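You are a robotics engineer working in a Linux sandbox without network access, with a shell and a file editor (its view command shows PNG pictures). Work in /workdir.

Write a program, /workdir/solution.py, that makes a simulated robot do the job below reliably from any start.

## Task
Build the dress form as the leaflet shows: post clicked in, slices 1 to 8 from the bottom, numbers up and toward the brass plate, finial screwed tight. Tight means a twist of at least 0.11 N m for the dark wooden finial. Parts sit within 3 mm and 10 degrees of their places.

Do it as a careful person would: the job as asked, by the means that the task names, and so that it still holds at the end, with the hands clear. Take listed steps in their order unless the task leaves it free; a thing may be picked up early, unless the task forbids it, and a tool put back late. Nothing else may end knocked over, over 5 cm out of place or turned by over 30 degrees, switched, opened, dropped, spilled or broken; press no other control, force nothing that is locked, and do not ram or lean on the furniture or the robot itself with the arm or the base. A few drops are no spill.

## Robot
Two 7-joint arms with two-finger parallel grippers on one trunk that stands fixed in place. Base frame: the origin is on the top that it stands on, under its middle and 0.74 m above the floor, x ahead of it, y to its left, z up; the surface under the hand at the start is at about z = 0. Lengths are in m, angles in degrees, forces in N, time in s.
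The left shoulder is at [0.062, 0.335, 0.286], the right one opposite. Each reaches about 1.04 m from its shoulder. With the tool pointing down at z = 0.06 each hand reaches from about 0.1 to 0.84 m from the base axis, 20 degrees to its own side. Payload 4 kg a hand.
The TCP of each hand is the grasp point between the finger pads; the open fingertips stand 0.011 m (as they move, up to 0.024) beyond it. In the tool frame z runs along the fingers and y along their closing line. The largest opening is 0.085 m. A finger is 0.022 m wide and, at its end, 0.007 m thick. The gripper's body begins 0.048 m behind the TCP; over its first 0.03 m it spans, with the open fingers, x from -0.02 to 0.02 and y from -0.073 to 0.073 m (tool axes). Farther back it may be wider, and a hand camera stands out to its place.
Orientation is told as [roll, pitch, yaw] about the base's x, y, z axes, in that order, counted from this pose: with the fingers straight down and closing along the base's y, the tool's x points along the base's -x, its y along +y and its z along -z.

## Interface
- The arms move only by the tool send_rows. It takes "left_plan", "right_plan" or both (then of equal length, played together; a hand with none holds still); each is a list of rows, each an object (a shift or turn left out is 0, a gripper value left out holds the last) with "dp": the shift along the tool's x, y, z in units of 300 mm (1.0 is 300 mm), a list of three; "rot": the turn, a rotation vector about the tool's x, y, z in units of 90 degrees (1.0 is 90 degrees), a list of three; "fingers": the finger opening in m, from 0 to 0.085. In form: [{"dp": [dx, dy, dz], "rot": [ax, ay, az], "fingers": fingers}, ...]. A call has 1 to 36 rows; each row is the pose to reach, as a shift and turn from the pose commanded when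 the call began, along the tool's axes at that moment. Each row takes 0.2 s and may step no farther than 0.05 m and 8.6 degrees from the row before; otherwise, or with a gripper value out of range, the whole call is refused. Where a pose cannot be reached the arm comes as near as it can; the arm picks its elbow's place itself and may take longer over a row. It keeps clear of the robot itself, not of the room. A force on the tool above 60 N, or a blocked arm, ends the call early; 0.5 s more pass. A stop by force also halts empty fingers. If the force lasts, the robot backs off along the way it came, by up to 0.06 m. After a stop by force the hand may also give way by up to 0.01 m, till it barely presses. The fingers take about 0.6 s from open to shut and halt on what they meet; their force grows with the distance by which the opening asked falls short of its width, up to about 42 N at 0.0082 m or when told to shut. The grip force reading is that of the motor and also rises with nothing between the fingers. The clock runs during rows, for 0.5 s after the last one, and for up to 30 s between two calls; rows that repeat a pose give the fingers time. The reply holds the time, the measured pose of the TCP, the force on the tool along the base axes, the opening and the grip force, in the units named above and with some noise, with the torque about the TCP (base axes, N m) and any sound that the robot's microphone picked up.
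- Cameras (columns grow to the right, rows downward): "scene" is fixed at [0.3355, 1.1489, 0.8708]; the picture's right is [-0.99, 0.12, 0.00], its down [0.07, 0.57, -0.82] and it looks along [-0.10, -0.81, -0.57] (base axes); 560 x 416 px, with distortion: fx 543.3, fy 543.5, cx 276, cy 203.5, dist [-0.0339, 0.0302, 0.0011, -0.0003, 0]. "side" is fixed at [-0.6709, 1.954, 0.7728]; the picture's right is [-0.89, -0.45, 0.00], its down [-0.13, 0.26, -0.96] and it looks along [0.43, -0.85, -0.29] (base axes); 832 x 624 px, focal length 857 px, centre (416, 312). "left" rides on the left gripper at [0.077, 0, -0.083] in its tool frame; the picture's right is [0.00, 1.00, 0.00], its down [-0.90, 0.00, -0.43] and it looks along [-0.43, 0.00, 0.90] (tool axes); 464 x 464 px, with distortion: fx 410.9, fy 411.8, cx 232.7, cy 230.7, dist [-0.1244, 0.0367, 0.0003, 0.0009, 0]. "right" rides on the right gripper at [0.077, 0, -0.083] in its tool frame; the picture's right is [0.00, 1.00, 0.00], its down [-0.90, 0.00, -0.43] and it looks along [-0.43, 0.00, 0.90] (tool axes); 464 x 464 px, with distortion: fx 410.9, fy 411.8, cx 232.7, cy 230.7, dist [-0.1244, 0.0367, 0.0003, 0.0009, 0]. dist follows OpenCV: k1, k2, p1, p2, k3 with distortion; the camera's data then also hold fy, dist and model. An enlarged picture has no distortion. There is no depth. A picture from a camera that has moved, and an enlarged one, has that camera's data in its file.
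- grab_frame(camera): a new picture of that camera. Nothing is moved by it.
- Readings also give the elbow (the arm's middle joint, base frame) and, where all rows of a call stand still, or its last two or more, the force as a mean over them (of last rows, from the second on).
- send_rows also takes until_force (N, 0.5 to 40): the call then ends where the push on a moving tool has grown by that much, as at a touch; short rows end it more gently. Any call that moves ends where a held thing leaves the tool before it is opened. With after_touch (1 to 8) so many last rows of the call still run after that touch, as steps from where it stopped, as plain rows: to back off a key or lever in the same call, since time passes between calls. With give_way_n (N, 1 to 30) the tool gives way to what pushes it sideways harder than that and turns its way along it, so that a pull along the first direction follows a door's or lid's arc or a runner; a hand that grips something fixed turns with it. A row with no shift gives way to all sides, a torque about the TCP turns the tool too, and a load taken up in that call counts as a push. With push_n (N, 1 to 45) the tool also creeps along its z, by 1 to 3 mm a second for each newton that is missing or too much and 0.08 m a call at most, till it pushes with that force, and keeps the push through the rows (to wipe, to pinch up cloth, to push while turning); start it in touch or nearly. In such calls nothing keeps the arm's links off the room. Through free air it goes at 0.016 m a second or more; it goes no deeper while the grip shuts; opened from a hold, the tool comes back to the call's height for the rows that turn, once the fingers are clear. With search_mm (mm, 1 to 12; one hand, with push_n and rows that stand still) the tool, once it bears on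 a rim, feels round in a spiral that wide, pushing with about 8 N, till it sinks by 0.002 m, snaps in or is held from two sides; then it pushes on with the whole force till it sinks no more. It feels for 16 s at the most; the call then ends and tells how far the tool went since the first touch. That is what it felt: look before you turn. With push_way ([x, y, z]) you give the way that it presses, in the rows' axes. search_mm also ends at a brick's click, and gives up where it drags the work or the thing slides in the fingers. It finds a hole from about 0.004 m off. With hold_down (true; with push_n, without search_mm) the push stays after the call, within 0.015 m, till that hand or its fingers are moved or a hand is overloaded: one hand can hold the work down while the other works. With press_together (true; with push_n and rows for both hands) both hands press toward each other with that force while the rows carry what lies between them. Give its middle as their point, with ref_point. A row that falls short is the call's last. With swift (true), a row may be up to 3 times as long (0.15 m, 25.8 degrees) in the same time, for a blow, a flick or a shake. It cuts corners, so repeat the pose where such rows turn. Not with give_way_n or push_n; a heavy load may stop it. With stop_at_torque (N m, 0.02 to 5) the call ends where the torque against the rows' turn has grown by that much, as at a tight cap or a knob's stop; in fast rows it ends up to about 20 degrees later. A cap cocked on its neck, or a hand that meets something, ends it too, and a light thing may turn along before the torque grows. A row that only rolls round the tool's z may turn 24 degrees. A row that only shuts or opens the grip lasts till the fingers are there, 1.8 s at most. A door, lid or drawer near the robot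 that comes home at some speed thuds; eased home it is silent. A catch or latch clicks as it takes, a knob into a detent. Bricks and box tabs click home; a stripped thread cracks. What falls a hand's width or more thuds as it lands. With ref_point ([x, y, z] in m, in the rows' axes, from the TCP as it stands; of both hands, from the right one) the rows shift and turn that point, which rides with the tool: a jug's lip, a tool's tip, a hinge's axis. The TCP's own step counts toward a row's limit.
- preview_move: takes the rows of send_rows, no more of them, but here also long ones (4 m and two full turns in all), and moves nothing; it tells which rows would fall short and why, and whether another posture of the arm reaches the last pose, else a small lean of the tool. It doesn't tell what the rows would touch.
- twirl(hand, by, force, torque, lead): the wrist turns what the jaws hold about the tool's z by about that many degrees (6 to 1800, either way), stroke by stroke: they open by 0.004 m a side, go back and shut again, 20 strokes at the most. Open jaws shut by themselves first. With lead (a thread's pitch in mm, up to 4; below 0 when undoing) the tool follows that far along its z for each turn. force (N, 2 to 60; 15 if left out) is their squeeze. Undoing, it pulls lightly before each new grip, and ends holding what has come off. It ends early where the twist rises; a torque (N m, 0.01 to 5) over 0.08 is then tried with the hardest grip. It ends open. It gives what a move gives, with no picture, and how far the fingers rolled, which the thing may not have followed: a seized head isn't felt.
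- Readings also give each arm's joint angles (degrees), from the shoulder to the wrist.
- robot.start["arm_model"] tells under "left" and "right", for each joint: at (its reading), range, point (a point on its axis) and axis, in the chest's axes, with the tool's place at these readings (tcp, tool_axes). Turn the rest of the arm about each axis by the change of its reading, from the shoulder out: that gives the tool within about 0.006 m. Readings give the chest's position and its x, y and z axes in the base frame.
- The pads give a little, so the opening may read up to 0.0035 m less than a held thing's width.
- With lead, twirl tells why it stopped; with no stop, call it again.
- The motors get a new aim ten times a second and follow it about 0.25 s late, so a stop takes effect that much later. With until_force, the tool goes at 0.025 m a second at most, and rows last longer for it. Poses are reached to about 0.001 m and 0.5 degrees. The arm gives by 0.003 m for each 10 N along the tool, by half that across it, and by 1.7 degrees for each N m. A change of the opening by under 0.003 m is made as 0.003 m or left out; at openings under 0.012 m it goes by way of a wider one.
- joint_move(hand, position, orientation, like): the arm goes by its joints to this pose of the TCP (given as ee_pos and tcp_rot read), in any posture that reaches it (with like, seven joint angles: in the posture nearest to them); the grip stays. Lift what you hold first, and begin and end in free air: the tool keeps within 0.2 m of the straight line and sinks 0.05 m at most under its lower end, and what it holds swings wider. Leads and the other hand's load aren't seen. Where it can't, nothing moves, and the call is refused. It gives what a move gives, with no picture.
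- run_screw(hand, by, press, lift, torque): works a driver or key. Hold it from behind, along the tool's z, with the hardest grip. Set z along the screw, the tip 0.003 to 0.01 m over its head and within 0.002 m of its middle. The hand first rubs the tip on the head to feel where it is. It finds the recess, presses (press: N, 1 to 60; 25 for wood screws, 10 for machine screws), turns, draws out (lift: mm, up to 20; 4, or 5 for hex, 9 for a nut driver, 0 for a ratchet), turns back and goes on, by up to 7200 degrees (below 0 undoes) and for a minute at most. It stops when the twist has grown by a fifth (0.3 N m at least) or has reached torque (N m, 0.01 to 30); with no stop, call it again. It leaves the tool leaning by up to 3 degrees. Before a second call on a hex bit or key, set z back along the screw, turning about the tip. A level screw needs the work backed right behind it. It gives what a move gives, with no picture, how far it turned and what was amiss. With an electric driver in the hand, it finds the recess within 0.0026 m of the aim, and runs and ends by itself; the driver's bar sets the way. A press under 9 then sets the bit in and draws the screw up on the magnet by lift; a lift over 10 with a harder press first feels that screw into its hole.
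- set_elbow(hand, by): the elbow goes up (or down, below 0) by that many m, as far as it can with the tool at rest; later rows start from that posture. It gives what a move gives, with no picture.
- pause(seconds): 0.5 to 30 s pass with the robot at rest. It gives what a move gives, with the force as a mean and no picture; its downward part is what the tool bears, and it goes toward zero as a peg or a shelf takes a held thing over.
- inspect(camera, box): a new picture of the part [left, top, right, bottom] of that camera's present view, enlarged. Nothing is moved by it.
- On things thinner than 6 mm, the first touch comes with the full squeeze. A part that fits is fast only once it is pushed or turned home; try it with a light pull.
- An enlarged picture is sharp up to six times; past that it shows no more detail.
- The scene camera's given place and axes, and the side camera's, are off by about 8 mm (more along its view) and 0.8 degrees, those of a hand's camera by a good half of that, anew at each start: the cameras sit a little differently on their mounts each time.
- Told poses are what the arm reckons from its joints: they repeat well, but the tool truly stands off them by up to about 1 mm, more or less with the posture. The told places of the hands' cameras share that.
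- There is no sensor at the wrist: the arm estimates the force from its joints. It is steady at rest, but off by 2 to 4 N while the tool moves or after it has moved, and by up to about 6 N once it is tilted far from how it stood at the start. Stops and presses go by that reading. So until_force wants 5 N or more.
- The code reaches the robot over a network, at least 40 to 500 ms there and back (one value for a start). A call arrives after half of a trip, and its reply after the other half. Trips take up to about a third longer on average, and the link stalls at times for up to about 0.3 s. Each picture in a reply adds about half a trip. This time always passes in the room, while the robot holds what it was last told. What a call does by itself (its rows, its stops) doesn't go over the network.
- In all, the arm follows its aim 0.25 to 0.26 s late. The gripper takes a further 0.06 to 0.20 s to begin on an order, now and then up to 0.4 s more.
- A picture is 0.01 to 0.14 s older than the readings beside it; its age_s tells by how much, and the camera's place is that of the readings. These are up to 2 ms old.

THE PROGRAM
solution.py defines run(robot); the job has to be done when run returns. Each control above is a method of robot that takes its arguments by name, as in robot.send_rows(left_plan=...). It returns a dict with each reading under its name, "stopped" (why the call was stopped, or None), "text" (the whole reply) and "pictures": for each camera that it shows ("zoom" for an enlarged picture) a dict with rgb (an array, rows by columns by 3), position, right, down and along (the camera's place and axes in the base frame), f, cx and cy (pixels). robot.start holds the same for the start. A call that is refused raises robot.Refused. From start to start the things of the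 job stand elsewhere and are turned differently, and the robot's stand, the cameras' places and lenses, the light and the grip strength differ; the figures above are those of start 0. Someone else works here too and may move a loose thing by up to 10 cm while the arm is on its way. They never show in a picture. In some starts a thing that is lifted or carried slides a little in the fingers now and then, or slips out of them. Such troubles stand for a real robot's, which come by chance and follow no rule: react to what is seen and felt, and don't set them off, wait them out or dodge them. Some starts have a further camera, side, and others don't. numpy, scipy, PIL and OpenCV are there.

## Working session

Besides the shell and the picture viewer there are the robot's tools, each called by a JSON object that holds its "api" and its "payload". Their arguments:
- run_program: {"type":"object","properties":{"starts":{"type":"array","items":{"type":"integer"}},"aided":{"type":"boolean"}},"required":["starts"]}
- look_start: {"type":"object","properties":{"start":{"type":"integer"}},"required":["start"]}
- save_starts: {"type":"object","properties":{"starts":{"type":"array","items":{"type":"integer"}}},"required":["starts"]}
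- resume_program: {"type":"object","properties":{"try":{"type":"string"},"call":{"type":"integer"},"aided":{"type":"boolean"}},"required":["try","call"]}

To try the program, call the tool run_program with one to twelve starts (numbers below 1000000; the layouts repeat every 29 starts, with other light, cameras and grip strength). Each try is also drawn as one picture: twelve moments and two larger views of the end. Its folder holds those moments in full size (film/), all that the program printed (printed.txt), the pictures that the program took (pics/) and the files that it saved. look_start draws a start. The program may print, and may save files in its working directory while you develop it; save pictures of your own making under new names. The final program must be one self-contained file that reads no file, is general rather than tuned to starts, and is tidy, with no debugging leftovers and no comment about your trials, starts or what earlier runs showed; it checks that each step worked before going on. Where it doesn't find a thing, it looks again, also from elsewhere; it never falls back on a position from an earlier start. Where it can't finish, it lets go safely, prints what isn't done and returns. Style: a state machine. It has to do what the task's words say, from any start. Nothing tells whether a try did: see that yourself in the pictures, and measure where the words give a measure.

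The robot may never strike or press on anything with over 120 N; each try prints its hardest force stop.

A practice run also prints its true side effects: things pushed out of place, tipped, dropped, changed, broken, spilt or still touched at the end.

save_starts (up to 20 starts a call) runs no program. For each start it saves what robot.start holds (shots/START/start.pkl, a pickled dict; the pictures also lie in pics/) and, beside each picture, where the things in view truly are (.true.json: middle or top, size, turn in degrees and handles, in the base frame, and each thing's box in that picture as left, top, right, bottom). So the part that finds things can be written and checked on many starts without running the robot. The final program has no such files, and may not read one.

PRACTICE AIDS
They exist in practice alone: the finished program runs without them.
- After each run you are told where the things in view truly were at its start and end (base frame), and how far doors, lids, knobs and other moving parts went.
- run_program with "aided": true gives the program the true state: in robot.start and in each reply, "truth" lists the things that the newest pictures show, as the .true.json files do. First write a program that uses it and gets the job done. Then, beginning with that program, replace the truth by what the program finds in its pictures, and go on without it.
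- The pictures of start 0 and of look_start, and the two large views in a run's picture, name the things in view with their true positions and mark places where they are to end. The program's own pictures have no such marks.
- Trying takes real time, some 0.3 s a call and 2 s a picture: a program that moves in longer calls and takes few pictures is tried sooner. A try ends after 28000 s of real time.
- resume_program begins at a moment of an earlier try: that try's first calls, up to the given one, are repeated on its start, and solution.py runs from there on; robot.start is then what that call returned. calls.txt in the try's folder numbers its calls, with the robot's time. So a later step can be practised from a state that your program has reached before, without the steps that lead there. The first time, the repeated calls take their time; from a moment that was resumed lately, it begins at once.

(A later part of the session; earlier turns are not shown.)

```bash
cd /workdir && cat src/c_arm.py src/b_kinematics.py
```

```text
# --------------------------------------------------------------------------------------------------------------
# Moving an arm and taking its pictures
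# --------------------------------------------------------------------------------------------------------------

ROUTE_MARGINS = (0.03, 0.016)


class Link:
    """The robot's controls, the newest readings, and the sounds heard so far."""

    def __init__(self, robot):
        self.robot, self.readings, self.sounds = robot, robot.start, []

    def call(self, control, **arguments):
        try:
            reply = getattr(self.robot, control)(**arguments)
        except self.robot.Refused as refusal:
            raise Refusal(f'{control} was refused: {refusal}') from None
        if 'left_ee_pos' in reply:
            self.readings = reply
        self.sounds += re.findall('heard: (.*)', reply.get('text', ''))
        return reply


class Arm:
    def __init__(self, link, name):
        start = link.readings
        self.link, self.name, self.side = link, name, 1 if name == 'left' else -1
        self.kinematics = Kinematics(start['arm_model'][name],
                                     pose(np.array(start['chest axes']).T, start['chest position']))
        self.camera = Camera(self)
        self.aim = self.tool
        self.load, self.random = np.zeros((0, 4)), np.random.default_rng(0)
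        self.parked, self.parked_solids, self.calibrated = False, [], False

    def reading(self, what):
        return np.array(self.link.readings[f'{self.name}_{what}'])

    @property
    def tool(self):
        swing = Rotation.from_euler('xyz', self.reading('tcp_rot'), degrees=True).as_matrix()
        return pose(swing @ TOOL_DOWN, self.reading('ee_pos'))

    @property
    def joints(self):
        return self.reading('joint angles')

    @property
    def opening(self):
        return float(self.reading('width'))

    @property
    def balls(self):
        return np.vstack([hand_balls(self.opening), self.load])

    def glide(self, *goals, step=0.03, opening=None, rest=0, **options):
        """Go through the poses along straight lines. Returns the reply."""
        frames, last = [], self.aim
        for goal in goals:
            swing = np.linalg.norm(rotation_vector(last[:3, :3].T @ goal[:3, :3]))
            count = int(np.ceil(max(np.linalg.norm(goal[:3, 3] - last[:3, 3]) / step, swing / 8, 1)))
            frames += [between(last, goal, (i + 1) / count) for i in range(count)]
            last = goal
        frames += [last] * rest
        self.parked = False
        for first in range(0, len(frames), 36):
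            chunk, rows = frames[first:first + 36], []
            for frame in chunk:
                change = inverse(self.aim) @ frame
                rows.append({'dp': (change[:3, 3] / 0.3).tolist(), 'rot': (rotation_vector(change[:3, :3]) / 90).tolist()})
                if opening is not None:
                    rows[-1]['fingers'] = float(np.clip(opening, 0, WIDEST))
            reply = self.link.call('send_rows', **{f'{self.name}_plan': rows}, **options)
            fell_short = 'out of reach' in reply['text']
            self.aim = self.tool if reply['stopped'] or fell_short or 'push_n' in options else chunk[-1]
            if fell_short:
                raise Trouble(f'the {self.name} hand fell short of its goal')
            if reply['stopped']:
                break
        return reply

    def grip(self, opening):
        return self.glide(self.aim, opening=opening)

    def twirl(self, by, twist):
        """Screw on what is between the fingers, by so many degrees at the most. Tells whether it took the twist."""
        while by >= 30:
            reply = self.link.call('twirl', hand=self.name, by=min(by, 720), force=20, torque=twist, lead=THREAD_PITCH / MM)
            self.aim, by = self.tool, by - max(reply['fingers rolled'], 90)
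            if reply['stopped']:
                return 'twist' in reply['stopped']
        return False

    def gaps(self, joints, solids, balls):
        tool, links = self.kinematics.gaps(joints, solids)
        return np.minimum(links, ball_gaps(tool, balls, solids + MAST + [self.kinematics.column]))

    def rate_postures(self, paths, solids):
        """For each straight-line path [path, frame]: the cost of each posture that can follow it, and its joints."""
        joints = self.kinematics.postures(paths.reshape(-1, 4, 4)).reshape(*paths.shape[:2], -1, 7)
        jumps = np.abs(np.diff(joints, axis=1)).max(axis=(1, 3), initial=0)
        usable = np.isfinite(joints).all(axis=(1, 3)) & (jumps < 70)
        cost = np.full(usable.shape, np.inf)
        chosen = joints.transpose(0, 2, 1, 3)[usable]
        if len(chosen):
            gap = self.kinematics.gaps(chosen.reshape(-1, 7), solids)[1].reshape(chosen.shape[:2]).min(axis=1)
            slack = self.kinematics.slack(chosen).min(axis=1)
            straight = np.abs(chosen[..., [3, 5]]).min(axis=(1, 2))
            swivel = np.repeat(SWIVELS, 4)[np.nonzero(usable)[1]]
            rating = (0.5 * np.abs(swivel) + 4 * np.maximum(22 - slack, 0) + 1500 * np.maximum(0.06 - gap, 0)
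                      + 3 * np.maximum(30 - straight, 0) + np.maximum(np.abs(chosen[:, 0, [0, 2, 4]]) - 90, 0).sum(axis=1))
            cost[usable] = np.where(gap > LINK_MARGIN, rating, np.inf)
        return cost, joints[:, 0]

    def effort(self, joints, start=None):
        change = np.abs(np.nan_to_num(joints) - (self.joints if start is None else start))
        return 0.35 * change.max(axis=-1) + 0.05 * change.sum(axis=-1)

    def travel(self, paths, solids):
        """Go round the solids to the beginning of whichever of the paths suits the arm best. Returns its index."""
        paths = np.array(paths)
        cost, joints = self.rate_postures(paths, solids)
        cost += self.effort(joints)
        cost[ball_gaps(paths[:, 0], self.balls, solids) < 0.004] = np.inf
        for margin, flat in itertools.product(ROUTE_MARGINS, np.argsort(cost, axis=None)[:5]):
            index, way = np.unravel_index(flat, cost.shape)
            route = self.route(joints[index, way], solids, margin) if np.isfinite(cost[index, way]) else None
            if route is not None:
                self.follow(route, paths[index, 0])
                return int(index)
        raise NoWay(f'no clear way for the {self.name} arm')

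    def route(self, goal, solids, margin):
        """The shortest chain of postures to the goal whose legs are clear, from a random roadmap."""
        start, balls, limits = self.joints, self.balls, self.kinematics.limits
        ends = np.array([start, goal])
        end_gaps = self.gaps(ends, solids, balls)

        def roomy(steps):
            needed = end_gaps - 0.004 + 0.001 * np.abs(steps[:, None] - ends).max(axis=2)
            return (self.gaps(steps, solids, balls) >= np.minimum(needed.min(axis=1), margin)).all()

        def clear(a, b):
            steps = np.linspace(a, b, int(np.abs(b - a).max() / 2) + 2)
            return roomy(steps[::6]) and roomy(steps)

        def scattered(about, spread):
            postures = about + spread * self.random.normal(size=(len(spread), 7))
            return np.clip(postures, limits[:, 0] + JOINT_MARGIN, limits[:, 1] - JOINT_MARGIN)

        def way_out(posture):
            for _ in range(7):
                steps = scattered(posture, np.full((60, 1), 2.5))
                posture = steps[self.gaps(steps, solids, balls).argmax()]
                yield posture

        if clear(start, goal):
            return [start, goal]
        shares, spread = self.random.uniform(-0.1, 1.1, (500, 1)), self.random.uniform(6, 35, (500, 1))
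        nodes = scattered(start + shares * (goal - start), spread)
        nodes = nodes[self.gaps(nodes, solids, balls) > margin + 0.02][:120]
        nodes = np.vstack([start, goal, *way_out(start), *way_out(goal), nodes])
        length = 8 + np.linalg.norm(nodes[:, None] - nodes, axis=2) ** 1.15
        known = set()
        for _ in range(250):
            cost, before = dijkstra(length, indices=0, return_predecessors=True)
            if not np.isfinite(cost[1]):
                break
            chain = [1]
            while chain[0] != 0:
                chain.insert(0, before[chain[0]])
            for leg in zip(chain, chain[1:]):
                if leg not in known and not clear(*nodes[list(leg)]):
                    length[leg] = length[leg[::-1]] = np.inf
                    break
                known.add(leg)
            else:
                return list(nodes[chain])
        return None

    def follow(self, route, goal):
        """Go along the route in hops that stay close to straight lines; a short one that is refused goes by rows."""
        legs = list(zip(route, route[1:]))
        while legs:
            a, b = legs.pop(0)
            frames = self.kinematics.forward(np.linspace(a, b, 9))[0]
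            track, end = frames[:, :3, 3], frames[-1] if legs else goal
            bulge = np.linalg.norm(track - np.linspace(track[0], track[-1], 9), axis=1).max()
            straight = bulge < 0.1 and track[:, 2].min() > track[[0, -1], 2].min() - 0.025
            if straight and self.hop(end, b):
                continue
            if np.abs(b - a).max() > 16:
                legs[:0] = [(a, (a + b) / 2), ((a + b) / 2, b)]
            elif self.glide(frames[4], end)['stopped']:
                raise Trouble(f'the {self.name} arm was stopped on its way')

    def hop(self, goal, joints):
        """Go to the pose by the joints. Tells whether the robot took the move."""
        angles = Rotation.from_matrix(goal[:3, :3] @ TOOL_DOWN).as_euler('xyz', degrees=True)
        try:
            reply = self.link.call('joint_move', hand=self.name, position=goal[:3, 3].tolist(),
                                   orientation=angles.tolist(), like=joints.tolist())
        except Refusal:
            return False
        self.aim, self.parked = self.tool if reply['stopped'] else goal, False
        if reply['stopped']:
            raise Trouble(f'the {self.name} arm was stopped on its way')
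        return True

# --------------------------------------------------------------------------------------------------------------
# The robot's shape and kinematics
# --------------------------------------------------------------------------------------------------------------

WIDEST = 0.085
CAMERA_PLACE = np.array([0.077, 0.0, -0.083])
CAMERA_LEAN = 25.6
MAST = [rod((0.05, 0, 0), (-0.11, 0, 0.85), 0.03), Solid(pose(place=(0.04, 0, 0.03)), (0.09, 0.06, 0.045))]
SWIVELS = np.arange(-80.0, 81.0, 16.0)
JOINT_MARGIN = 7.0
LINK_MARGIN = 0.015


def tip_reach(opening):
    """How far the fingertips stand beyond the TCP."""
    return 0.024 - 0.057 + np.sqrt(0.057 ** 2 - (0.005 + 0.369 * opening) ** 2)


def hand_balls(opening):
    """Balls (x, y, z, radius; tool frame) that fill the gripper, its cameras and the wrist."""
    tip, half = tip_reach(opening), opening / 2
    crank = np.radians(39 - 46 * opening / WIDEST)
    outer_link = np.linspace((half + 0.024, tip - 0.052), (0.0306 + 0.03 * np.cos(crank), 0.0317 * np.sin(crank) - 0.0835), 4)
    inner_link = np.linspace((half + 0.009, tip - 0.046), (0.0132, -0.0775), 4)[:3]
    quarter = [(0.0102, half + y, tip - 0.0008, 0.0008) for y in (0.0008, 0.0067)]
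    quarter += [(x, half + 0.0038, tip - back, 0.0038) for x in (0.0025, 0.0075) for back in (0.0038, 0.010)]
    quarter += [(0.005, half + 0.007, tip - back, 0.007) for back in (0.016, 0.027, 0.038)]
    quarter += [(0.006, y, z, 0.009) for y, z in outer_link] + [(0.012, y, z, 0.009) for y, z in inner_link]
    side = quarter + [(-x, y, z, radius) for x, y, z, radius in quarter]
    side += [(0, 0.036, -0.083, 0.019), (0, 0.018, -0.072, 0.021), (0.060, 0.029, -0.157, 0.023),
             (-0.045, 0.008, -0.095, 0.011), (-0.045, 0.008, -0.114, 0.011),
             (0.088, 0.006, -0.095, 0.010), (0.091, 0.006, -0.108, 0.010)]
    middle = [(0, 0, -0.066, 0.019), (0, 0, -0.095, 0.024), (0.076, 0, -0.103, 0.015), (0.060, 0, -0.157, 0.023)]
    middle += [(x, 0, -0.053, 0.005) for x in (-0.014, 0.014)] + [(x, 0, -0.102, 0.017) for x in (0.033, 0.056)]
    middle += [(0, 0, z, 0.040) for z in (-0.135, -0.165, -0.195, -0.225)]
    return np.array(side + [(x, -y, z, radius) for x, y, z, radius in side] + middle)


def ball_gaps(frames, balls, solids):
    """The least gap between the solids and the balls, for each of the frames that carry the balls."""
    centres = np.einsum('nij,kj->nki', frames[:, :3, :3], balls[:, :3]) + frames[:, None, :3, 3]
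    return (distances(centres, solids) - balls[:, 3]).min(axis=1)


def euler_zyz(axes, flip):
    first = np.arctan2(flip * axes[..., 1, 2], flip * axes[..., 0, 2])
    second = flip * np.arccos(np.clip(axes[..., 2, 2], -1, 1))
    third = np.arctan2(flip * axes[..., 2, 1], -flip * axes[..., 2, 0])
    return np.degrees(np.stack([first, second, third], axis=-1))


class Kinematics:
    """Forward and inverse kinematics of one arm, for whole arrays of postures at once."""

    def __init__(self, model, chest):
        self.limits = np.array(model['range'], float)
        self.axes = unit(np.array(model['axis']) @ chest[:3, :3].T)
        self.points = apply(chest, model['point'])
        self.tool = chest @ pose(np.array(model['tool_axes']).T, model['tcp'])
        tool, points, axes = self.forward(-np.array(model['at'])[None])
        self.tool, self.points, self.axes = tool[0], points[0], axes[0]
        self.signs = np.sign([axis[1 if i % 2 else 2] for i, axis in enumerate(self.axes)])
        self.shoulder = np.append(self.points[0, :2], self.points[1, 2])
        self.upper, self.fore = self.points[3, 2] - self.points[1, 2], self.points[5, 2] - self.points[3, 2]
        self.hand = self.tool[2, 3] - self.points[5, 2]
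        self.column = rod(self.shoulder * (1, 1, 0), self.shoulder + 0.04 * Z, 0.05)

    def forward(self, joints):
        """Tool poses, and the points and axes of the joints."""
        axes, place = np.tile(np.eye(3), (len(joints), 1, 1)), np.zeros((len(joints), 3))
        joint_points, joint_axes = [], []
        for axis, point, angle in zip(self.axes, self.points, joints.T):
            joint_points.append(axes @ point + place)
            joint_axes.append(axes @ axis)
            axes = axes @ turn(axis, angle)
            place = joint_points[-1] - axes @ point
        tool = np.tile(np.eye(4), (len(joints), 1, 1))
        tool[:, :3, :3], tool[:, :3, 3] = axes @ self.tool[:3, :3], axes @ self.tool[:3, 3] + place
        return tool, np.stack(joint_points, axis=1), np.stack(joint_axes, axis=1)

    def postures(self, frames):
        """Joint angles [frame, way, joint] for each way to hold elbow, shoulder and wrist; NaN where there are none."""
        ways = np.array(list(itertools.product(SWIVELS, (1, -1), (1, -1))))
        goals = np.repeat(frames, len(ways), axis=0)
        swivel, shoulder_flip, wrist_flip = np.tile(ways, (len(frames), 1)).T
        wrist = goals[:, :3, 3] - self.hand * goals[:, :3, 2]
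        for _ in range(3):
            joints = self._solve(wrist, goals[:, :3, :3], np.radians(swivel), shoulder_flip, wrist_flip)
            miss = goals[:, :3, 3] - self.forward(joints)[0][:, :3, 3]
            wrist = wrist + miss
        joints[(np.linalg.norm(miss, axis=1) > 0.006) | (self.slack(joints) < JOINT_MARGIN)] = np.nan
        return joints.reshape(len(frames), len(ways), 7)

    def _solve(self, wrist, tool_axes, swivel, shoulder_flip, wrist_flip):
        line = unit(wrist - self.shoulder)
        span = np.clip(np.linalg.norm(wrist - self.shoulder, axis=1), 0.15, self.upper + self.fore - 0.004)[:, None]
        sideways = unit(np.cross(Z, line))
        outward = np.cos(swivel)[:, None] * np.cross(line, sideways) + np.sin(swivel)[:, None] * sideways
        along = (span ** 2 + self.upper ** 2 - self.fore ** 2) / (2 * span)
        elbow = along * line + np.sqrt(self.upper ** 2 - along ** 2) * outward
        upper, fore = unit(elbow), unit(span * line - elbow)
        hinge = self.signs[3] * unit(np.cross(upper, fore))
        bend = self.signs[3] * np.degrees(np.arccos(np.clip((upper * fore).sum(axis=1), -1, 1)))
        upper_axes = np.stack([np.cross(hinge, upper), hinge, upper], axis=2)
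        wrist_axes = (upper_axes @ turn(Y, bend)).transpose(0, 2, 1) @ tool_axes @ self.tool[:3, :3].T
        return self.signs * np.column_stack([euler_zyz(upper_axes, shoulder_flip), bend,
                                             euler_zyz(wrist_axes, wrist_flip)])

    def slack(self, joints):
        return np.minimum(joints - self.limits[:, 0], self.limits[:, 1] - joints).min(axis=-1)

    def gaps(self, joints, solids):
        """Tool poses, and the least gap between the arm's links and the solids or the robot itself."""
        tool, points, _ = self.forward(joints)
        shoulder, elbow, wrist = points[:, 1, None], points[:, 3, None], points[:, 5, None]
        share = np.linspace(0, 1, 8)[:, None]
        upper, fore = shoulder + share[3:] * (elbow - shoulder), elbow + share * (wrist - elbow)
        hand = wrist + share * (tool[:, None, :3, 3] - wrist)
        links = distances(np.concatenate([upper, fore, hand[:, :3]], axis=1), solids + MAST) - 0.052
        column = distances(np.concatenate([fore[:, 5:], hand], axis=1), [self.column]) - 0.06
        folded = np.linalg.norm(upper[:, :, None] - hand[:, None, 2:], axis=3) - 0.12
        return tool, np.minimum.reduce([links.min(axis=1), column.min(axis=1), folded.min(axis=(1, 2))])

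    def solids(self, joints):
        """The arm as an obstacle for the other one."""
        tool, points, _ = (value[0] for value in self.forward(joints[None]))
        shoulder, elbow, wrist = points[1], points[3], points[5]
        hand = Solid(tool @ pose(place=(0.022, 0, -0.078)), (0.082, 0.076, 0.102), 0.04)
        return [self.column, hand] + [rod(a - 0.04 * unit(b - a), b + 0.04 * unit(b - a), 0.055) for a, b in
                                      ((shoulder, elbow), (elbow, wrist), (wrist, apply(tool, (0, 0, -0.18))))]
```

```bash
cd /workdir && cat src/i_looking.py src/h_table.py
```

```text
# --------------------------------------------------------------------------------------------------------------
# The two arms over the table, and how they look at it
# --------------------------------------------------------------------------------------------------------------

LOOK_DOWN = hand_axes(180, CAMERA_LEAN)
SURVEY_HEIGHT = 0.55


class Crew:
    """Both arms; one works while the other waits high up."""

    def __init__(self, robot):
        link = Link(robot)
        self.left, self.right = self.arms = Arm(link, 'left'), Arm(link, 'right')
        self.table = Table()

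    def other(self, arm):
        return self.right if arm is self.left else self.left

    def obstacles(self, arm):
        other = self.other(arm)
        return self.table.solids() + other.kinematics.solids(other.joints)

    def park(self, arm):
        if not arm.parked:
            place = (0.34, arm.side * max(0.4, 0.38 + arm.side * self.table.middle), 0.66)
            arm.travel([[pose(hand_axes(180, 55) @ turn(Z, roll), place)] for roll in (0, 180)], self.obstacles(arm))
            arm.parked, arm.parked_solids = True, arm.kinematics.solids(arm.joints)

    def clear_away(self):
        for arm in self.arms:
            with suppress(Trouble):
                self.park(arm)

    def travel(self, arm, paths):
        self.park(self.other(arm))
        return arm.travel(paths, self.obstacles(arm))

    def look_at(self, arm, point, distance, attitudes):
        self.travel(arm, [[arm.camera.viewpoint(point, distance, axes)] for axes in attitudes])

    def look_from(self, arm, point, distance, azimuth=0, slant=0):
        """Bring the camera to look at the point from about that azimuth, at that slant off the vertical."""
        self.look_at(arm, point, distance, [turn(direction(azimuth + spare + 90), slant) @ turn(Z, roll) @ LOOK_DOWN
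                                            for spare in (0, -35, 35) for roll in (0, -30, 30, -60, 60)])

    def find_foot(self, arm):
        """Look down from one place after another till the foot shows."""
        known = [self.table.foot.middle[:2]] if self.table.foot else []
        for x, y in known + [(0.32, -0.08), (0.28, -0.22), (0.28, 0.08), (0.4, -0.08), (0.3, 0.25), (0.3, -0.35)]:
            self.look_from(arm, np.array([x, y, 0]), SURVEY_HEIGHT - 0.05)
            picture = arm.camera.shoot()
            arm.camera.balance(picture)
            foot = find_foot(picture, self.table.built)
            if foot:
                return foot
        raise Trouble('the foot was not found')

    def find_form(self, arm):
        """Look aslant at the form, from about its plate's side, and note where it stands. Returns the arm that saw it."""
        table = self.table
        front = heading(table.foot.pose[:3, :3] @ PLATE)
        for looker, aside in itertools.product((arm, self.other(arm)), (0, -50, 50, -100, 100)):
            with suppress(NoWay):
                self.look_from(looker, table.foot.middle + 0.08 * Z, 0.48, front + aside, 38)
                foot = find_foot(looker.camera.shoot(), table.built)
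                if foot:
                    table.foot = fit(foot, [looker.camera.shoot(foot.middle, 0.09)], LEVEL, covers=stacked(foot.pose, table.built))
                    return looker
        raise Trouble('the form was not found')

    def calibrate(self, arm):
        """Find how the camera sits on its mount, from pictures of the foot from several sides."""
        table, camera = self.table, arm.camera
        foot = self.find_foot(arm)
        if not table.foot:
            table.middle = foot.middle[1]
            table.unseen = {'left': Solid(pose(place=(0.4, table.middle + 0.66, 0)), (0.25, 0.5, TALLEST)),
                            'right': Solid(pose(place=(0.4, table.middle - 0.66, 0)), (0.25, 0.5, TALLEST)),
                            'leaflet': Solid(pose(place=(0.68, table.middle, 0)), (0.2, 0.3, TALLEST)),
                            'middle': barrier((0, 0, 0.05), Z)}
        table.foot, pictures = foot, [camera.shoot(foot.middle, 0.08)]
        for azimuth, lean, distance in ((0, 0, 0.28), (90, 10, 0.3), (90, 45, 0.26), (165, 20, 0.24), (0, 25, 0.2)):
            attitudes = [hand_axes(180 - arm.side * azimuth + spare, lean) for spare in (0, -15, 15)]
            with suppress(NoWay):
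                self.look_at(arm, foot.middle, distance, attitudes)
                pictures.append(camera.shoot(foot.middle, 0.08))
        if len(pictures) < 4 or not calibrate(foot, pictures):
            raise Trouble(f'the {arm.name} camera could not be calibrated')
        arm.calibrated = True

    def find_leaflet(self, arm):
        for spread, slant in ((0.11, 12), (0.07, 22), (0.15, 5)):
            pictures = []
            for side in (arm.side, -arm.side):
                axes = turn(X, -side * 100 * spread) @ turn(Y, -slant) @ LOOK_DOWN
                self.look_at(arm, np.array([0.55, self.table.middle, 0.08]), 0.54, [axes])
                pictures.append(arm.camera.shoot())
            self.table.leaflet = find_leaflet(pictures)
            if self.table.leaflet:
                del self.table.unseen['leaflet']
                self.table.far_end = self.table.leaflet.frame[0, 3] + 0.04
                return
        raise Trouble('the leaflet was not found')

    def survey(self, arm, point, azimuth):
        """Look at the table about a point, from above and then aslant, and bring what is known of it up to date."""
        table, camera = self.table, arm.camera
        point = np.append(point[:2], 0)
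        self.look_from(arm, point, SURVEY_HEIGHT)
        above = camera.shoot()
        table.note_boards(above)
        table.forget_moved(above)
        spots = [spot for spot, _ in patch_middles(above, table.unexplained(above, 1), 8 * MM)]
        lines = post_lines(above, table.searched(above)) if 'post' in table.missing() else []
        close = [[camera.shoot(spot, 0.065)] for spot in spots]
        if spots or lines:
            self.look_from(arm, point, SURVEY_HEIGHT - 0.05, azimuth, 28)
            aslant = camera.shoot()
            for spot, pictures in zip(spots, close):
                pictures += [camera.shoot(spot, 0.065)] if aslant.shows(spot) else []
            table.note_parts(spots, close)
            for picture in itertools.chain(*close):
                table.note_pegs(picture)
            if 'post' in table.missing():
                self.note_post(camera, lines + post_lines(aslant, table.searched(aslant)), [above, aslant])
        table.note_clutter(above)

    def note_post(self, camera, lines, pictures):
        """Try the post lying along each line, and standing in the foot or its holder; confirm the best by its ends."""
        table, covers = self.table, self.table.bodies()
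        rated = [fit_lying_post(spot, way, pictures, covers) for spot, way in lines]
        stands = [body.pose @ pose(place=TENON_IN_HOLDER * Z) for name, body in table.loose.items() if name == 'holder']
        for frame in (table.seat('post'), *stands):
            standing = fit(Body(SHAPES['post'], frame), pictures, covers=covers)
            rated.append((standing.match * ends_match(standing.pose, pictures, covers, 0.6), standing))
        for _, body in sorted(rated, key=lambda entry: -entry[0])[:2]:
            ends = [camera.shoot(apply(body.pose, (0, 0, along)), 0.05) for along in (0.035, 0.205)]
            fit(body, pictures + ends, covers=covers)
            if body.match * ends_match(body.pose, ends, covers, 0.6) > 0.3:
                table.loose['post'] = table.settle(body)
                return


# --------------------------------------------------------------------------------------------------------------
# What is known of the table
# --------------------------------------------------------------------------------------------------------------

TABLE_TOP = barrier((0, 0, 0), Z)
ELBOW_ROOM = 0.68
SEARCHED_SIDEWAYS = 0.6
TALLEST = 0.27
SURE = 0.42


class Table:
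    """The form as far as it is built, the loose things about it, and the places that have not been seen yet."""

    def __init__(self):
        self.foot, self.built, self.loose = None, [], {}
        self.leaflet, self.boards, self.pegs, self.clutter = None, [], [], []
        self.unseen = {'all': barrier((0, 0, TALLEST), Z)}
        self.middle, self.far_end = 0.06, 0.68

    def seat(self, name):
        return self.foot.pose @ pose(place=(0, 0, SEATS[name]))

    @property
    def form(self):
        return [self.foot] + stacked(self.foot.pose, self.built) if self.foot else []

    def bodies(self, without=None):
        return self.form + [body for name, body in self.loose.items() if name != without]

    def supports(self):
        """What parts rest on, and fingertips may come very close to."""
        return [TABLE_TOP, *self.boards] + [s for body in self.form if body.shape is not SHAPES['post'] for s in body.solids]

    def hindrances(self, without=None):
        solids = [barrier((self.far_end, 0, 0), -X), barrier((0, self.middle - ELBOW_ROOM, 0), Y)]
        solids += [*self.unseen.values(), *self.pegs, *self.clutter] + ([self.leaflet] if self.leaflet else [])
        bodies = self.form[1:2] + [body for name, body in self.loose.items() if name != without]
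        return solids + [solid for body in bodies for solid in body.solids]

    def solids(self, without=None):
        return self.supports() + self.hindrances(without)

    def floor(self, points, margin=2 * MM):
        """The height of the table or board under each point; the boards count as wider by the margin."""
        return np.where(distances(points * (1, 1, 0), self.boards) < margin, BOARD_HEIGHT, 0.0)

    def settle(self, body):
        """Take a body that nearly lies flat to lie flat, and one that nearly touches the floor to rest on it."""
        axes = body.pose[:3, :3]
        if min(body.tilt, 180 - body.tilt) < 2.5:
            axes = axes_along(Z * np.sign(axes[2, 2]), axes[:, 0])
            body.pose = pose(axes, body.middle - axes @ body.shape.middle)
        points = apply(body.pose, body.shape.points)
        gap = (points[:, 2] - self.floor(points, -3 * MM)).min()
        if abs(gap) < 3.5 * MM:
            body.pose = shifted(body.pose, -gap * Z)
        return body

    def settled(self, name, body):
        """How a part comes to lie when it is let go on the floor: one that only slants drops flat."""
        if min(body.tilt, 180 - body.tilt) > (65 if name.startswith('slice') else 20):
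            return body
        axes = swing_onto(body.pose[:3, 2], Z * np.sign(body.pose[2, 2])) @ body.pose[:3, :3]
        return resting(body.shape, axes, body.middle, self.floor(body.middle))

    def free_spots(self, name, count):
        """Flat places to put a part down, the roomiest first and well apart."""
        grid = np.array(list(itertools.product(np.arange(0.22, 0.52, 0.02), self.middle + np.arange(-0.5, 0.51, 0.02), [0])))
        slabs = [Solid(board.frame, (*board.half[:2], 1)) for board in self.boards]
        flat = np.abs(distances(grid, slabs)) > SHAPES[name].half[0] + 0.015
        grid[:, 2] = self.floor(grid)
        room = flat * distances(grid + 0.01 * Z, self.hindrances(name) + self.foot.solids)
        room *= 1 - 0.5 * np.linalg.norm(grid - (0.38, self.middle, 0), axis=1)
        spots = []
        while len(spots) < count and room.max() > 0.045:
            spots.append(grid[room.argmax()])
            room[np.linalg.norm(grid - spots[-1], axis=1) < 0.14] = 0
        return spots

    def missing(self):
        return [name for name in SEATS if name not in self.built and name not in self.loose]

    def searched(self, picture):
        """The pixels that show the work area, and not the leaflet, the robot or what is on the foot."""
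        points = picture.level(0.015)
        area = (np.abs(points[..., 1] - self.middle) < SEARCHED_SIDEWAYS) & (np.abs(points[..., 0] - 0.41) < 0.3)
        for height in np.arange(0.012, TALLEST, 0.02):
            area[area] = distances(picture.level(height)[area], [self.leaflet]) > 0
        return area & (picture.open_view > 0) & ~covered(picture, [Body(PLATE_ALONE, self.foot.pose), *self.form[1:]], 4)

    def unexplained(self, picture, margin):
        """The wooden or brass patches of a picture that no known body accounts for."""
        patches = filled(picture.colours['warm'] & self.searched(picture)) > 0
        return patches & ~covered(picture, self.loose.values(), margin)

    def forget_moved(self, picture):
        """Drop the loose things that the picture should show but does not."""
        for name, body in list(self.loose.items()):
            if picture.shows(apply(body.pose, body.shape.rings)).mean() > 0.9:
                found = fit(Body(body.shape, body.pose), [picture], (0.01, 0.01, 0.001, 3, 3, 30), (2, 1.5, 1, 1),
                            self.bodies(name))
                if found.match < 0.4 or np.linalg.norm(found.middle - body.middle) > 4 * MM:
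                    del self.loose[name]

    def note_boards(self, picture):
        for board in find_boards(picture):
            self.boards = [old for old in self.boards if np.linalg.norm(old.frame[:3, 3] - board.frame[:3, 3]) > 0.15]
            self.boards.append(board)

    def note_parts(self, spots, pictures):
        """Recognise the thing at each spot in its close pictures."""
        for spot, close in zip(spots, pictures):
            names = [name for name in COLOURS if name not in self.built and name not in self.loose]
            close = [picture for picture in close if picture.shows(spot)]
            if names and close and distances(spot, [s for body in self.loose.values() for s in body.solids]) > 0:
                sureness, name, body = recognise(spot, close, names)
                if sureness > SURE:
                    self.loose[name] = self.settle(body)

    def note_pegs(self, picture):
        """Small wooden dots with a board's green round them are its pegs."""
        dots = picture.colours['warm'] & ~covered(picture, self.bodies(), 4)
        for spot, radius in patch_middles(picture, dots, 1.7 * MM):
            spot = picture.on_level(picture.project(spot)[0], (BOARD_HEIGHT + PEG_HEIGHT) / 2)
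            ring = picture.project(spot + 0.009 * direction(np.arange(0, 360, 30)))[0]
            green = sample(np.uint8(picture.colours['green']), ring).mean()
            if radius < 4 * MM and green > 0.6 and distances(spot, self.pegs) > 2 * MM:
                self.pegs.append(rod(spot * (1, 1, 0), np.append(spot[:2], PEG_HEIGHT), 3.5 * MM))

    def note_clutter(self, picture):
        """Whatever else shows counts as an obstacle."""
        self.clutter = [solid for solid in self.clutter if not picture.shows(solid.frame[:3, 3])]
        patches = self.unexplained(picture, 2) & ~covered(picture, [self.foot], 3)
        for spot, radius in patch_middles(picture, patches, 5 * MM):
            self.clutter.append(rod(spot * (1, 1, 0), np.append(spot[:2], 0.04), 1.8 * radius))
```

```bash
cd /workdir && cat src/j_planning.py src/dev.py
```

```text
# --------------------------------------------------------------------------------------------------------------
# Planning: how to take a part, and where to bring it
# --------------------------------------------------------------------------------------------------------------

PAD_WIDTH, PAD_LENGTH, PAD_THICKNESS = 0.022, 0.0375, 0.0075
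TIP_ROOM = 1.5 * MM
HOVER, RELEASE = 0.07, 0.009
OVER_TIP = 0.02
GOOD_ENOUGH, DETOUR = 200, 120

# The stretches of each part's axis (mm) that the pads may bear on, each with what it costs to choose it.
HOLDS = {name: [(0, SHAPES[name].height / MM, 0)] for name in SEATS}
HOLDS.update(post=[(62, 78, 0), (87, 103, 5), (112, 128, 25), (137, 153, 60)], sleeve=[(8, 28, 0)],
             finial=[(16.4, 28.4, 0), (0, 12, 80)])


@dataclass(eq=False)
class Grasp:
    """A tool pose on a part: where the part lies, and in the part's own frame."""
    tool: np.ndarray
    on_part: np.ndarray
    width: float
    opening: float
    cost: float


@dataclass
class Plan:
    """One carry of a part, to its seat or to a rest on the table from which it can be taken better."""
    arm: Arm
    grasp: Grasp
    rest: np.ndarray | None
    cost: float


def about_middle(shape, axes):
    return pose(axes, shape.middle - axes @ shape.middle)


def handy_pose(name, body):
    """The pose to plan with: a round part has its y level, and a lying post is rolled as the jaws will roll it."""
    frame, level = body.pose.copy(), axes_along(body.pose[:3, 2], Z)
    if name in ROUND:
        frame[:3, :3] = level
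    elif name == 'post' and body.tilt > 45:
        frame[:3, :3] = level @ turn(Z, 90 * round(heading(level.T @ frame[:3, 0]) / 90))
    return frame


def upward(tools):
    """The way up that lies in the plane of the pads."""
    closing = tools[..., :3, 1]
    return unit(Z - closing * closing[..., 2:])


def backed(tools, distance):
    """The tool poses that far back on the way in, which comes half from above and half along the fingers."""
    moved = tools.copy()
    moved[..., :3, 3] += distance * unit(upward(tools) - tools[..., :3, 2])
    return moved


def withdrawn(tools):
    return tools @ pose(place=(0, 0, -HOVER))


def pad_cover(tools, line, tip):
    """How much of the line of points the pads cover, for each tool pose."""
    local = np.einsum('nji,nkj->nki', tools[:, :3, :3], line - tools[:, None, :3, 3])
    inside = np.minimum(PAD_WIDTH / 2 - np.abs(local[..., 0]), PAD_LENGTH / 2 - np.abs(local[..., 2] - tip + PAD_LENGTH / 2))
    return np.clip(0.4 + inside / (6 * MM), 0, 1).mean(axis=1)


def sameness(tool, other):
    """From 1 for two tool poses that put the fingers in the same places, to 0 for unlike ones."""
    if np.linalg.norm((tool - other)[:3, 3]) > 0.025:
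        return 0.0
    closing = angle_between(tool[:3, 1], other[:3, 1])
    return max(1 - max(min(closing, 180 - closing), angle_between(tool[:3, 2], other[:3, 2])) / 45, 0.0)


def seat_poses(name, seat):
    """All poses in which the part sits rightly on its seat."""
    yaws = np.arange(0, 360, 20) if name in ROUND else (0, 180) if name == 'post' else (0,)
    flips = (0, 180) if name in REVERSIBLE else (0,)
    return np.array([seat @ about_middle(SHAPES[name], turn(Z, yaw) @ turn(Y, flip)) for yaw in yaws for flip in flips])


def suits_seat(name, on_part):
    """The camera has to see the post's tenon, the finial's stem, and down on the disc."""
    lean = np.degrees(np.arctan2(on_part[2, 0], -on_part[2, 2]))
    low, high = {'finial': (-52, 8), 'post': (-53, -20), 'disc': (-12, 48)}.get(name, (-52, 72))
    return low < lean < high or (name in REVERSIBLE and low < (lean % 360) - 180 < high)


def rest_tilts(name):
    """The tilts at which a part may be put down, the most useful first; a slanting slice settles flat."""
    if name.startswith('slice'):
        return (0,), (40, -40, 60, -60), (180,)
    return ((93, -93),) if name == 'post' else ((0, 180) if name in REVERSIBLE else (0,), (92, -92))


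def lookout(name, seated, on_part, top):
    """The tool pose, over the form and turned as for the seat, from which the camera sees past the part to the top."""
    tool = seated @ on_part
    tool = shifted(tool, (top[2] + OVER_TIP - apply(seated, SHAPES[name].rings)[..., 2].min()) * Z)
    if name == 'post':
        return shifted(tool, 0.015 * Z - 0.07 * unit(tool[:3, 2] * (1, 1, 0)) + 0.035 * tool[:3, 1])
    sights = apply(inverse(on_part), SHAPES[name].rings) - CAMERA_PLACE
    ray = tool[:3, :3] @ turn(Y, np.degrees(np.arctan2(sights[..., 0], sights[..., 2])).max() + 11) @ Z
    eye = apply(tool, CAMERA_PLACE)
    return shifted(tool, top - eye - ray * (eye[2] - top[2]) / max(-ray[2], 0.5)) if ray[2] < -0.5 else shifted(tool, 0.03 * Z)


class Planner:
    def __init__(self, crew):
        self.crew, self.table = crew, crew.table
        self.tried = []

    def crowding(self, name, tools, opening, slack=0.0):
        """What each tool pose costs for coming close to things; it is infinite where the hand would touch."""
        if not len(tools):
            return np.zeros(0)
        balls = hand_balls(opening)
        balls[:, 3] += 0.5 * MM + 0.04 * (tip_reach(opening) - balls[:, 2])
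        beside = ball_gaps(tools, balls, self.table.hindrances(name) + MAST)
        below = ball_gaps(tools, balls, self.table.supports())
        return np.where(np.minimum(beside, below) > -slack, 8000 * np.maximum(0.005 - beside, 0), np.inf)

    def bare_grasps(self, name, frame, stretch, azimuths):
        """Tool poses that bring the pads on a stretch of the part's axis and keep off the floor, their costs and width."""
        low, high, extra = stretch
        heights = np.linspace(low, high, 9) * MM
        block = min(SHAPES[name].blocks, key=lambda block: abs(block.frame[2, 3] - heights[4]) - block.half[2])
        width = 2 * block.half[0 if azimuths[0] == 90 else 1]
        line, tip = apply(frame, block.frame[:3, 3] * (1, 1, 0) + heights[:, None] * Z), tip_reach(width)
        axes = (frame[:3, :3] @ hand_axes(np.array(azimuths)[:, None], np.arange(-180, 180, 5)[None])).reshape(-1, 3, 3)
        axes = axes[(axes[:, 2, 2] < -0.15) & (np.abs(axes[:, 2, 1]) < 0.5)]
        corners = np.array(list(itertools.product((-PAD_WIDTH / 2, PAD_WIDTH / 2), (-1, 1), [tip])))
        corners[:, 1] *= width / 2 + PAD_THICKNESS + 4 * MM
        tools = []
        for depth, spare in itertools.product((3, 8, 13), (0, 2, 5)):
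            tool = np.tile(np.eye(4), (len(axes), 1, 1))
            tool[:, :3, :3], tool[:, :3, 3] = axes, line[4] - (tip - depth * MM) * axes[:, :, 2]
            ends = np.einsum('nij,kj->nki', axes, corners) + tool[:, None, :3, 3]
            lack = (self.table.floor(ends) + TIP_ROOM - ends[..., 2]).max(axis=1, initial=0) + spare * MM
            tool[:, :3, 3] += upward(tool) * (lack / upward(tool)[:, 2])[:, None]
            tools.append(tool)
        tools = np.concatenate(tools)
        cover = pad_cover(tools, line, tip)
        cost = extra + 120 * (1 - cover) + 60 * np.abs(tools[:, 2, 1]) + 15 * (1 + tools[:, 2, 2])
        return tools[cover > 0.35], cost[cover > 0.35], width

    def grasps(self, name, body):
        """The ways to take the part that keep clear of all else, the cheapest first."""
        frame, found = handy_pose(name, body), []
        itself = Body(body.shape, frame).solids
        sides = [np.arange(0, 360, 20)] if name in ROUND else [(0, 180), (90, 270)] if name == 'post' else [(0, 180)]
        for stretch, azimuths in itertools.product(HOLDS[name], sides):
            tools, cost, width = self.bare_grasps(name, frame, stretch, azimuths)
            cost += self.crowding(name, tools, width)
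            cost[ball_gaps(tools, hand_balls(width + 4 * MM), itself) < 0] = np.inf
            for spread, extra in ((0.016, 0), (0.008, 15)):
                opening, rating = max(width, 0.014) + spread, cost + extra
                for back in (0, 0.012, 0.03):
                    clear = np.flatnonzero(np.isfinite(rating))
                    way = backed(tools[clear], back)
                    rating[clear] += self.crowding(name, way, opening) / 2
                    rating[clear[ball_gaps(way, hand_balls(opening), itself) < 2 * MM]] = np.inf
                for tool, price in zip(tools[np.isfinite(rating)], rating[np.isfinite(rating)]):
                    on_part = inverse(frame) @ tool
                    if name in ROUND:
                        on_part = pose(turn(Z, 90 - heading(on_part[:3, 1]))) @ on_part
                    price += 150 * sum(sameness(tool, old) for part, old in self.tried if part == name)
                    found.append(Grasp(tool, on_part, width, opening, price))
                cost = np.where(rating < cost + extra + 8, np.inf, cost)
        return sorted(found, key=lambda grasp: grasp.cost)

    def seat_path(self, name, seated, on_part):
        """Lookout, over the form, on the seat, and drawn back."""
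        tool = seated @ on_part
        top = apply(self.table.foot.pose, (0, 0, SHAPES['foot'].height if name == 'post' else POST_TOP))
        return [lookout(name, seated, on_part, top), shifted(tool, (top[2] - SEATS[name]) * Z), tool, withdrawn(tool)]

    @staticmethod
    def rest_path(tool):
        return [shifted(tool, HOVER * Z), tool, backed(tool, HOVER)]

    def goal_costs(self, name, grasps, goals, slack=0.0):
        """What it costs the hand to bring the part to each goal pose with each grasp: [grasp, goal]."""
        costs = np.full((len(grasps), len(goals)), np.inf)
        for width in {grasp.width for grasp in grasps}:
            rows = [row for row, grasp in enumerate(grasps) if grasp.width == width]
            tools = (goals @ np.array([grasps[row].on_part for row in rows])[:, None]).reshape(-1, 4, 4)
            cost = np.where(tools[:, 2, 2] < 0.1, 0.0, np.inf)
            for opening in (width, width + RELEASE):
                cost[np.isfinite(cost)] += self.crowding(name, tools[np.isfinite(cost)], opening, slack) / 2
            costs[rows] = cost.reshape(len(rows), -1)
        return costs

    def posture_costs(self, arm, name, paths):
        solids = self.table.solids(name) + self.crew.other(arm).parked_solids
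        return arm.rate_postures(np.array(paths), solids)[0].min(axis=1) if paths else np.zeros(0)

    def carries(self, name, grasps, goals, goal_path, most):
        """The plans that take the part to one of the goals, the cheapest first; only the most likely are tried."""
        alike = {}
        for grasp in grasps:
            alike.setdefault((grasp.width, *np.round(grasp.on_part[:3].ravel(), 3) + 0.0), grasp)
        costs = dict(zip(alike, self.goal_costs(name, list(alike.values()), goals)))
        rated = [(grasp, (grasp.width, *np.round(grasp.on_part[:3].ravel(), 3) + 0.0)) for grasp in grasps]
        chosen = {}
        for grasp, key in sorted(rated, key=lambda entry: entry[0].cost + costs[entry[1]].min()):
            if np.isfinite(costs[key].min()):
                chosen.setdefault(tuple(np.round(np.append(grasp.tool[:3, :3], 5 * grasp.tool[:3, 3]), 1) + 0.0), (grasp, key))
        chosen, plans = list(chosen.values())[:400], []
        for arm in self.crew.arms:
            picks = self.posture_costs(arm, name, [[backed(g.tool, HOVER), g.tool] for g, _ in chosen])
            order = np.argsort(picks + [grasp.cost + costs[key].min() for grasp, key in chosen])
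            known = {}
            for pick, (grasp, key) in ((picks[index], chosen[index]) for index in order if np.isfinite(picks[index])):
                usable = np.flatnonzero(np.isfinite(costs[key]))
                if key not in known and sum(map(len, known.values())) < most:
                    known[key] = self.posture_costs(arm, name, [goal_path(name, goals[i], grasp.on_part) for i in usable])
                plans += [Plan(arm, grasp, goals[i], grasp.cost + pick + costs[key][i] + place)
                          for i, place in zip(usable, known.get(key, [])) if np.isfinite(place)]
        return sorted(plans, key=lambda plan: plan.cost)

    def plan(self, name, body, rests=2):
        """The next carry of a part on its way to its seat, with so many rests between at the most; or None."""
        grasps = self.grasps(name, body)
        final = [grasp for grasp in grasps if suits_seat(name, grasp.on_part)]
        direct = self.carries(name, final, seat_poses(name, self.table.seat(name)), self.seat_path, 150)
        options = [Plan(plan.arm, plan.grasp, None, plan.cost) for plan in direct[:1]]
        if rests and not (options and options[0].cost < GOOD_ENOUGH):
            for further, tilts in enumerate(rest_tilts(name)):
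                options += self.by_way_of_rest(name, grasps, tilts, min(further, rests - 1))
                if options:
                    break
        return min(options, key=lambda plan: plan.cost, default=None)

    def to_free_spot(self, name, grasps, attitudes):
        """The plans that put the part down at a roomy place in one of the attitudes, turned any way."""
        shape, solids = SHAPES[name], self.table.hindrances(name)
        goals = [resting(shape, turn(Z, yaw) @ axes, spot, spot[2]).pose
                 for spot in self.table.free_spots(name, 4) for yaw in range(0, 360, 30) for axes in attitudes]
        goals = np.array([goal for goal in goals if distances(apply(goal, shape.points[::9]), solids).min() > 0.01])
        if not len(goals):
            return []
        return self.carries(name, grasps[:900], goals, lambda _, rest, on_part: self.rest_path(rest @ on_part), 500)

    def out_of_corner(self, name, body):
        """A plan that only gets the part to where there is more room, as it lies; or None."""
        return next(iter(self.to_free_spot(name, self.grasps(name, body), [handy_pose(name, body)[:3, :3]])), None)

    def by_way_of_rest(self, name, grasps, tilts, rests):
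        attitudes = [turn(Y, tilt) @ turn(Z, roll) for tilt in tilts for roll in ((0, 90) if name == 'post' else (0,))]
        options, tried = [], []
        for plan in self.to_free_spot(name, grasps, attitudes):
            body = self.table.settled(name, Body(SHAPES[name], plan.rest))
            look = np.append(body.middle, body.pose[:3, 2] if name in ROUND else body.pose[:3, :3])
            if len(options) < 3 and len(tried) < 10 and all(np.abs(look - old).max() > 0.1 for old in tried):
                tried.append(look)
                onward = self.plan(name, body, rests)
                options += [Plan(plan.arm, plan.grasp, plan.rest, plan.cost + onward.cost / 2 + DETOUR)] if onward else []
        return options


import pickle, time, os
np.set_printoptions(precision=4, suppress=True, linewidth=200)
_LOG=[None]
def log(*a):
    if _LOG[0] is None: _LOG[0]=open('log.txt','w')
    print(*a,file=_LOG[0],flush=True)
class Spy:
    def __init__(s, robot):
        s.r = robot; s.start = robot.start; s.Refused = robot.Refused; s.n = 0; s.p = 0
        s.f = open('log.pkl', 'wb'); pickle.dump(('start', {}, robot.start), s.f)
    def note(s, *a):
        pickle.dump(('note', {}, a), s.f); s.f.flush()
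    def __getattr__(s, name):
        def call(**k):
            try: r = getattr(s.r, name)(**k)
            except s.Refused as e:
                log('   REFUSED', name, e); pickle.dump(('refused', k, {'text': str(e)}), s.f); raise
            s.n += 1
            q = r
            if name == 'inspect':
                z = r['pictures']['zoom']
                q = {**r, 'pictures': {'zoom': {**z, 'rgb': cv2.imencode('.png', np.asarray(z['rgb']))[1]}}}
            pickle.dump((name, k, q), s.f); s.f.flush()
            if 'left_ee_pos' in r:
                h = k.get('hand') or ('left' if 'left_plan' in k else 'right')
                extra = [l for l in r['text'].split('\n') if l and not l.startswith(('t:', 'left_', 'right_', 'chest')) and 'joints allow' not in l]
                o = {a: b for a, b in k.items() if a not in ('hand', 'left_plan', 'right_plan', 'position', 'orientation', 'like')}
                if 'like' in k: o = 'dq %.0f' % np.abs(np.array(k['like']) - r[h + '_joint angles']).max()
                log('  ', s.n, name[:5], h[0], r['t'], r[h + '_ee_pos'], r[h + '_tcp_rot'], 'F', r[h + '_force'], 'w', r[h + '_width'], r[h + '_grasp_force'], 'q', [int(x) for x in r[h + '_joint angles']], o or '', extra or '')
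            else:
                log('  ', s.n, name, k['camera'][0], k['box'], 'pic', s.p); s.p += 1
            return r
        return call
def seen_as(tag, picture, *bodies):
    with open('fits.pkl', 'ab') as f:
        pickle.dump((tag, picture.number, picture.camera.correction, picture.camera.white, [(next((n for n, s in SHAPES.items() if s is b.shape), None), b.pose.copy(), b.match) for b in bodies]), f)
_init = Picture.__init__
_count = itertools.count()
def _numbered(s, *a):
    _init(s, *a); s.number = next(_count)
Picture.__init__ = _numbered
import io
class _Pickler(pickle.Pickler):
    def persistent_id(s, o):
        if isinstance(o, Shape): return ('shape', next((n for n, x in SHAPES.items() if x is o), 'post'))
        if isinstance(o, type) and globals().get(o.__name__) is o and o.__module__ == Job.__module__: return ('class', o.__name__)
        if isinstance(o, Spy): return ('robot', 0)
        if isinstance(o, np.ndarray) and o.ndim == 3 and o.size > 100000: return ('zeros', o.shape)
def snapshot(job, state):
    b = io.BytesIO(); _Pickler(b).dump(job); spy = job.crew.left.link.robot
    log('STATE', state.__name__, job.name, spy.n)
    with open('snaps.pkl', 'ab') as f: pickle.dump((spy.n, state.__name__, job.name, b.getvalue()), f)
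def snapshots(run):
    f, out = open(f'/workdir/runs/{run}/snaps.pkl', 'rb'), []
    while True:
        try: out.append(pickle.load(f))
        except EOFError: return out
def restore(run, call, robot=None, state=None):
    class U(pickle.Unpickler):
        def persistent_load(s, p): return {'shape': lambda: SHAPES[p[1]], 'class': lambda: globals()[p[1]], 'robot': lambda: robot, 'zeros': lambda: np.zeros(p[1], np.uint8)}[p[0]]()
    n, name, _, data = next(e for e in snapshots(run) if e[0] == call and state in (None, e[1]))
    if robot: robot.n = call
    job = U(io.BytesIO(data)).load()
    return job, getattr(job, name)
```

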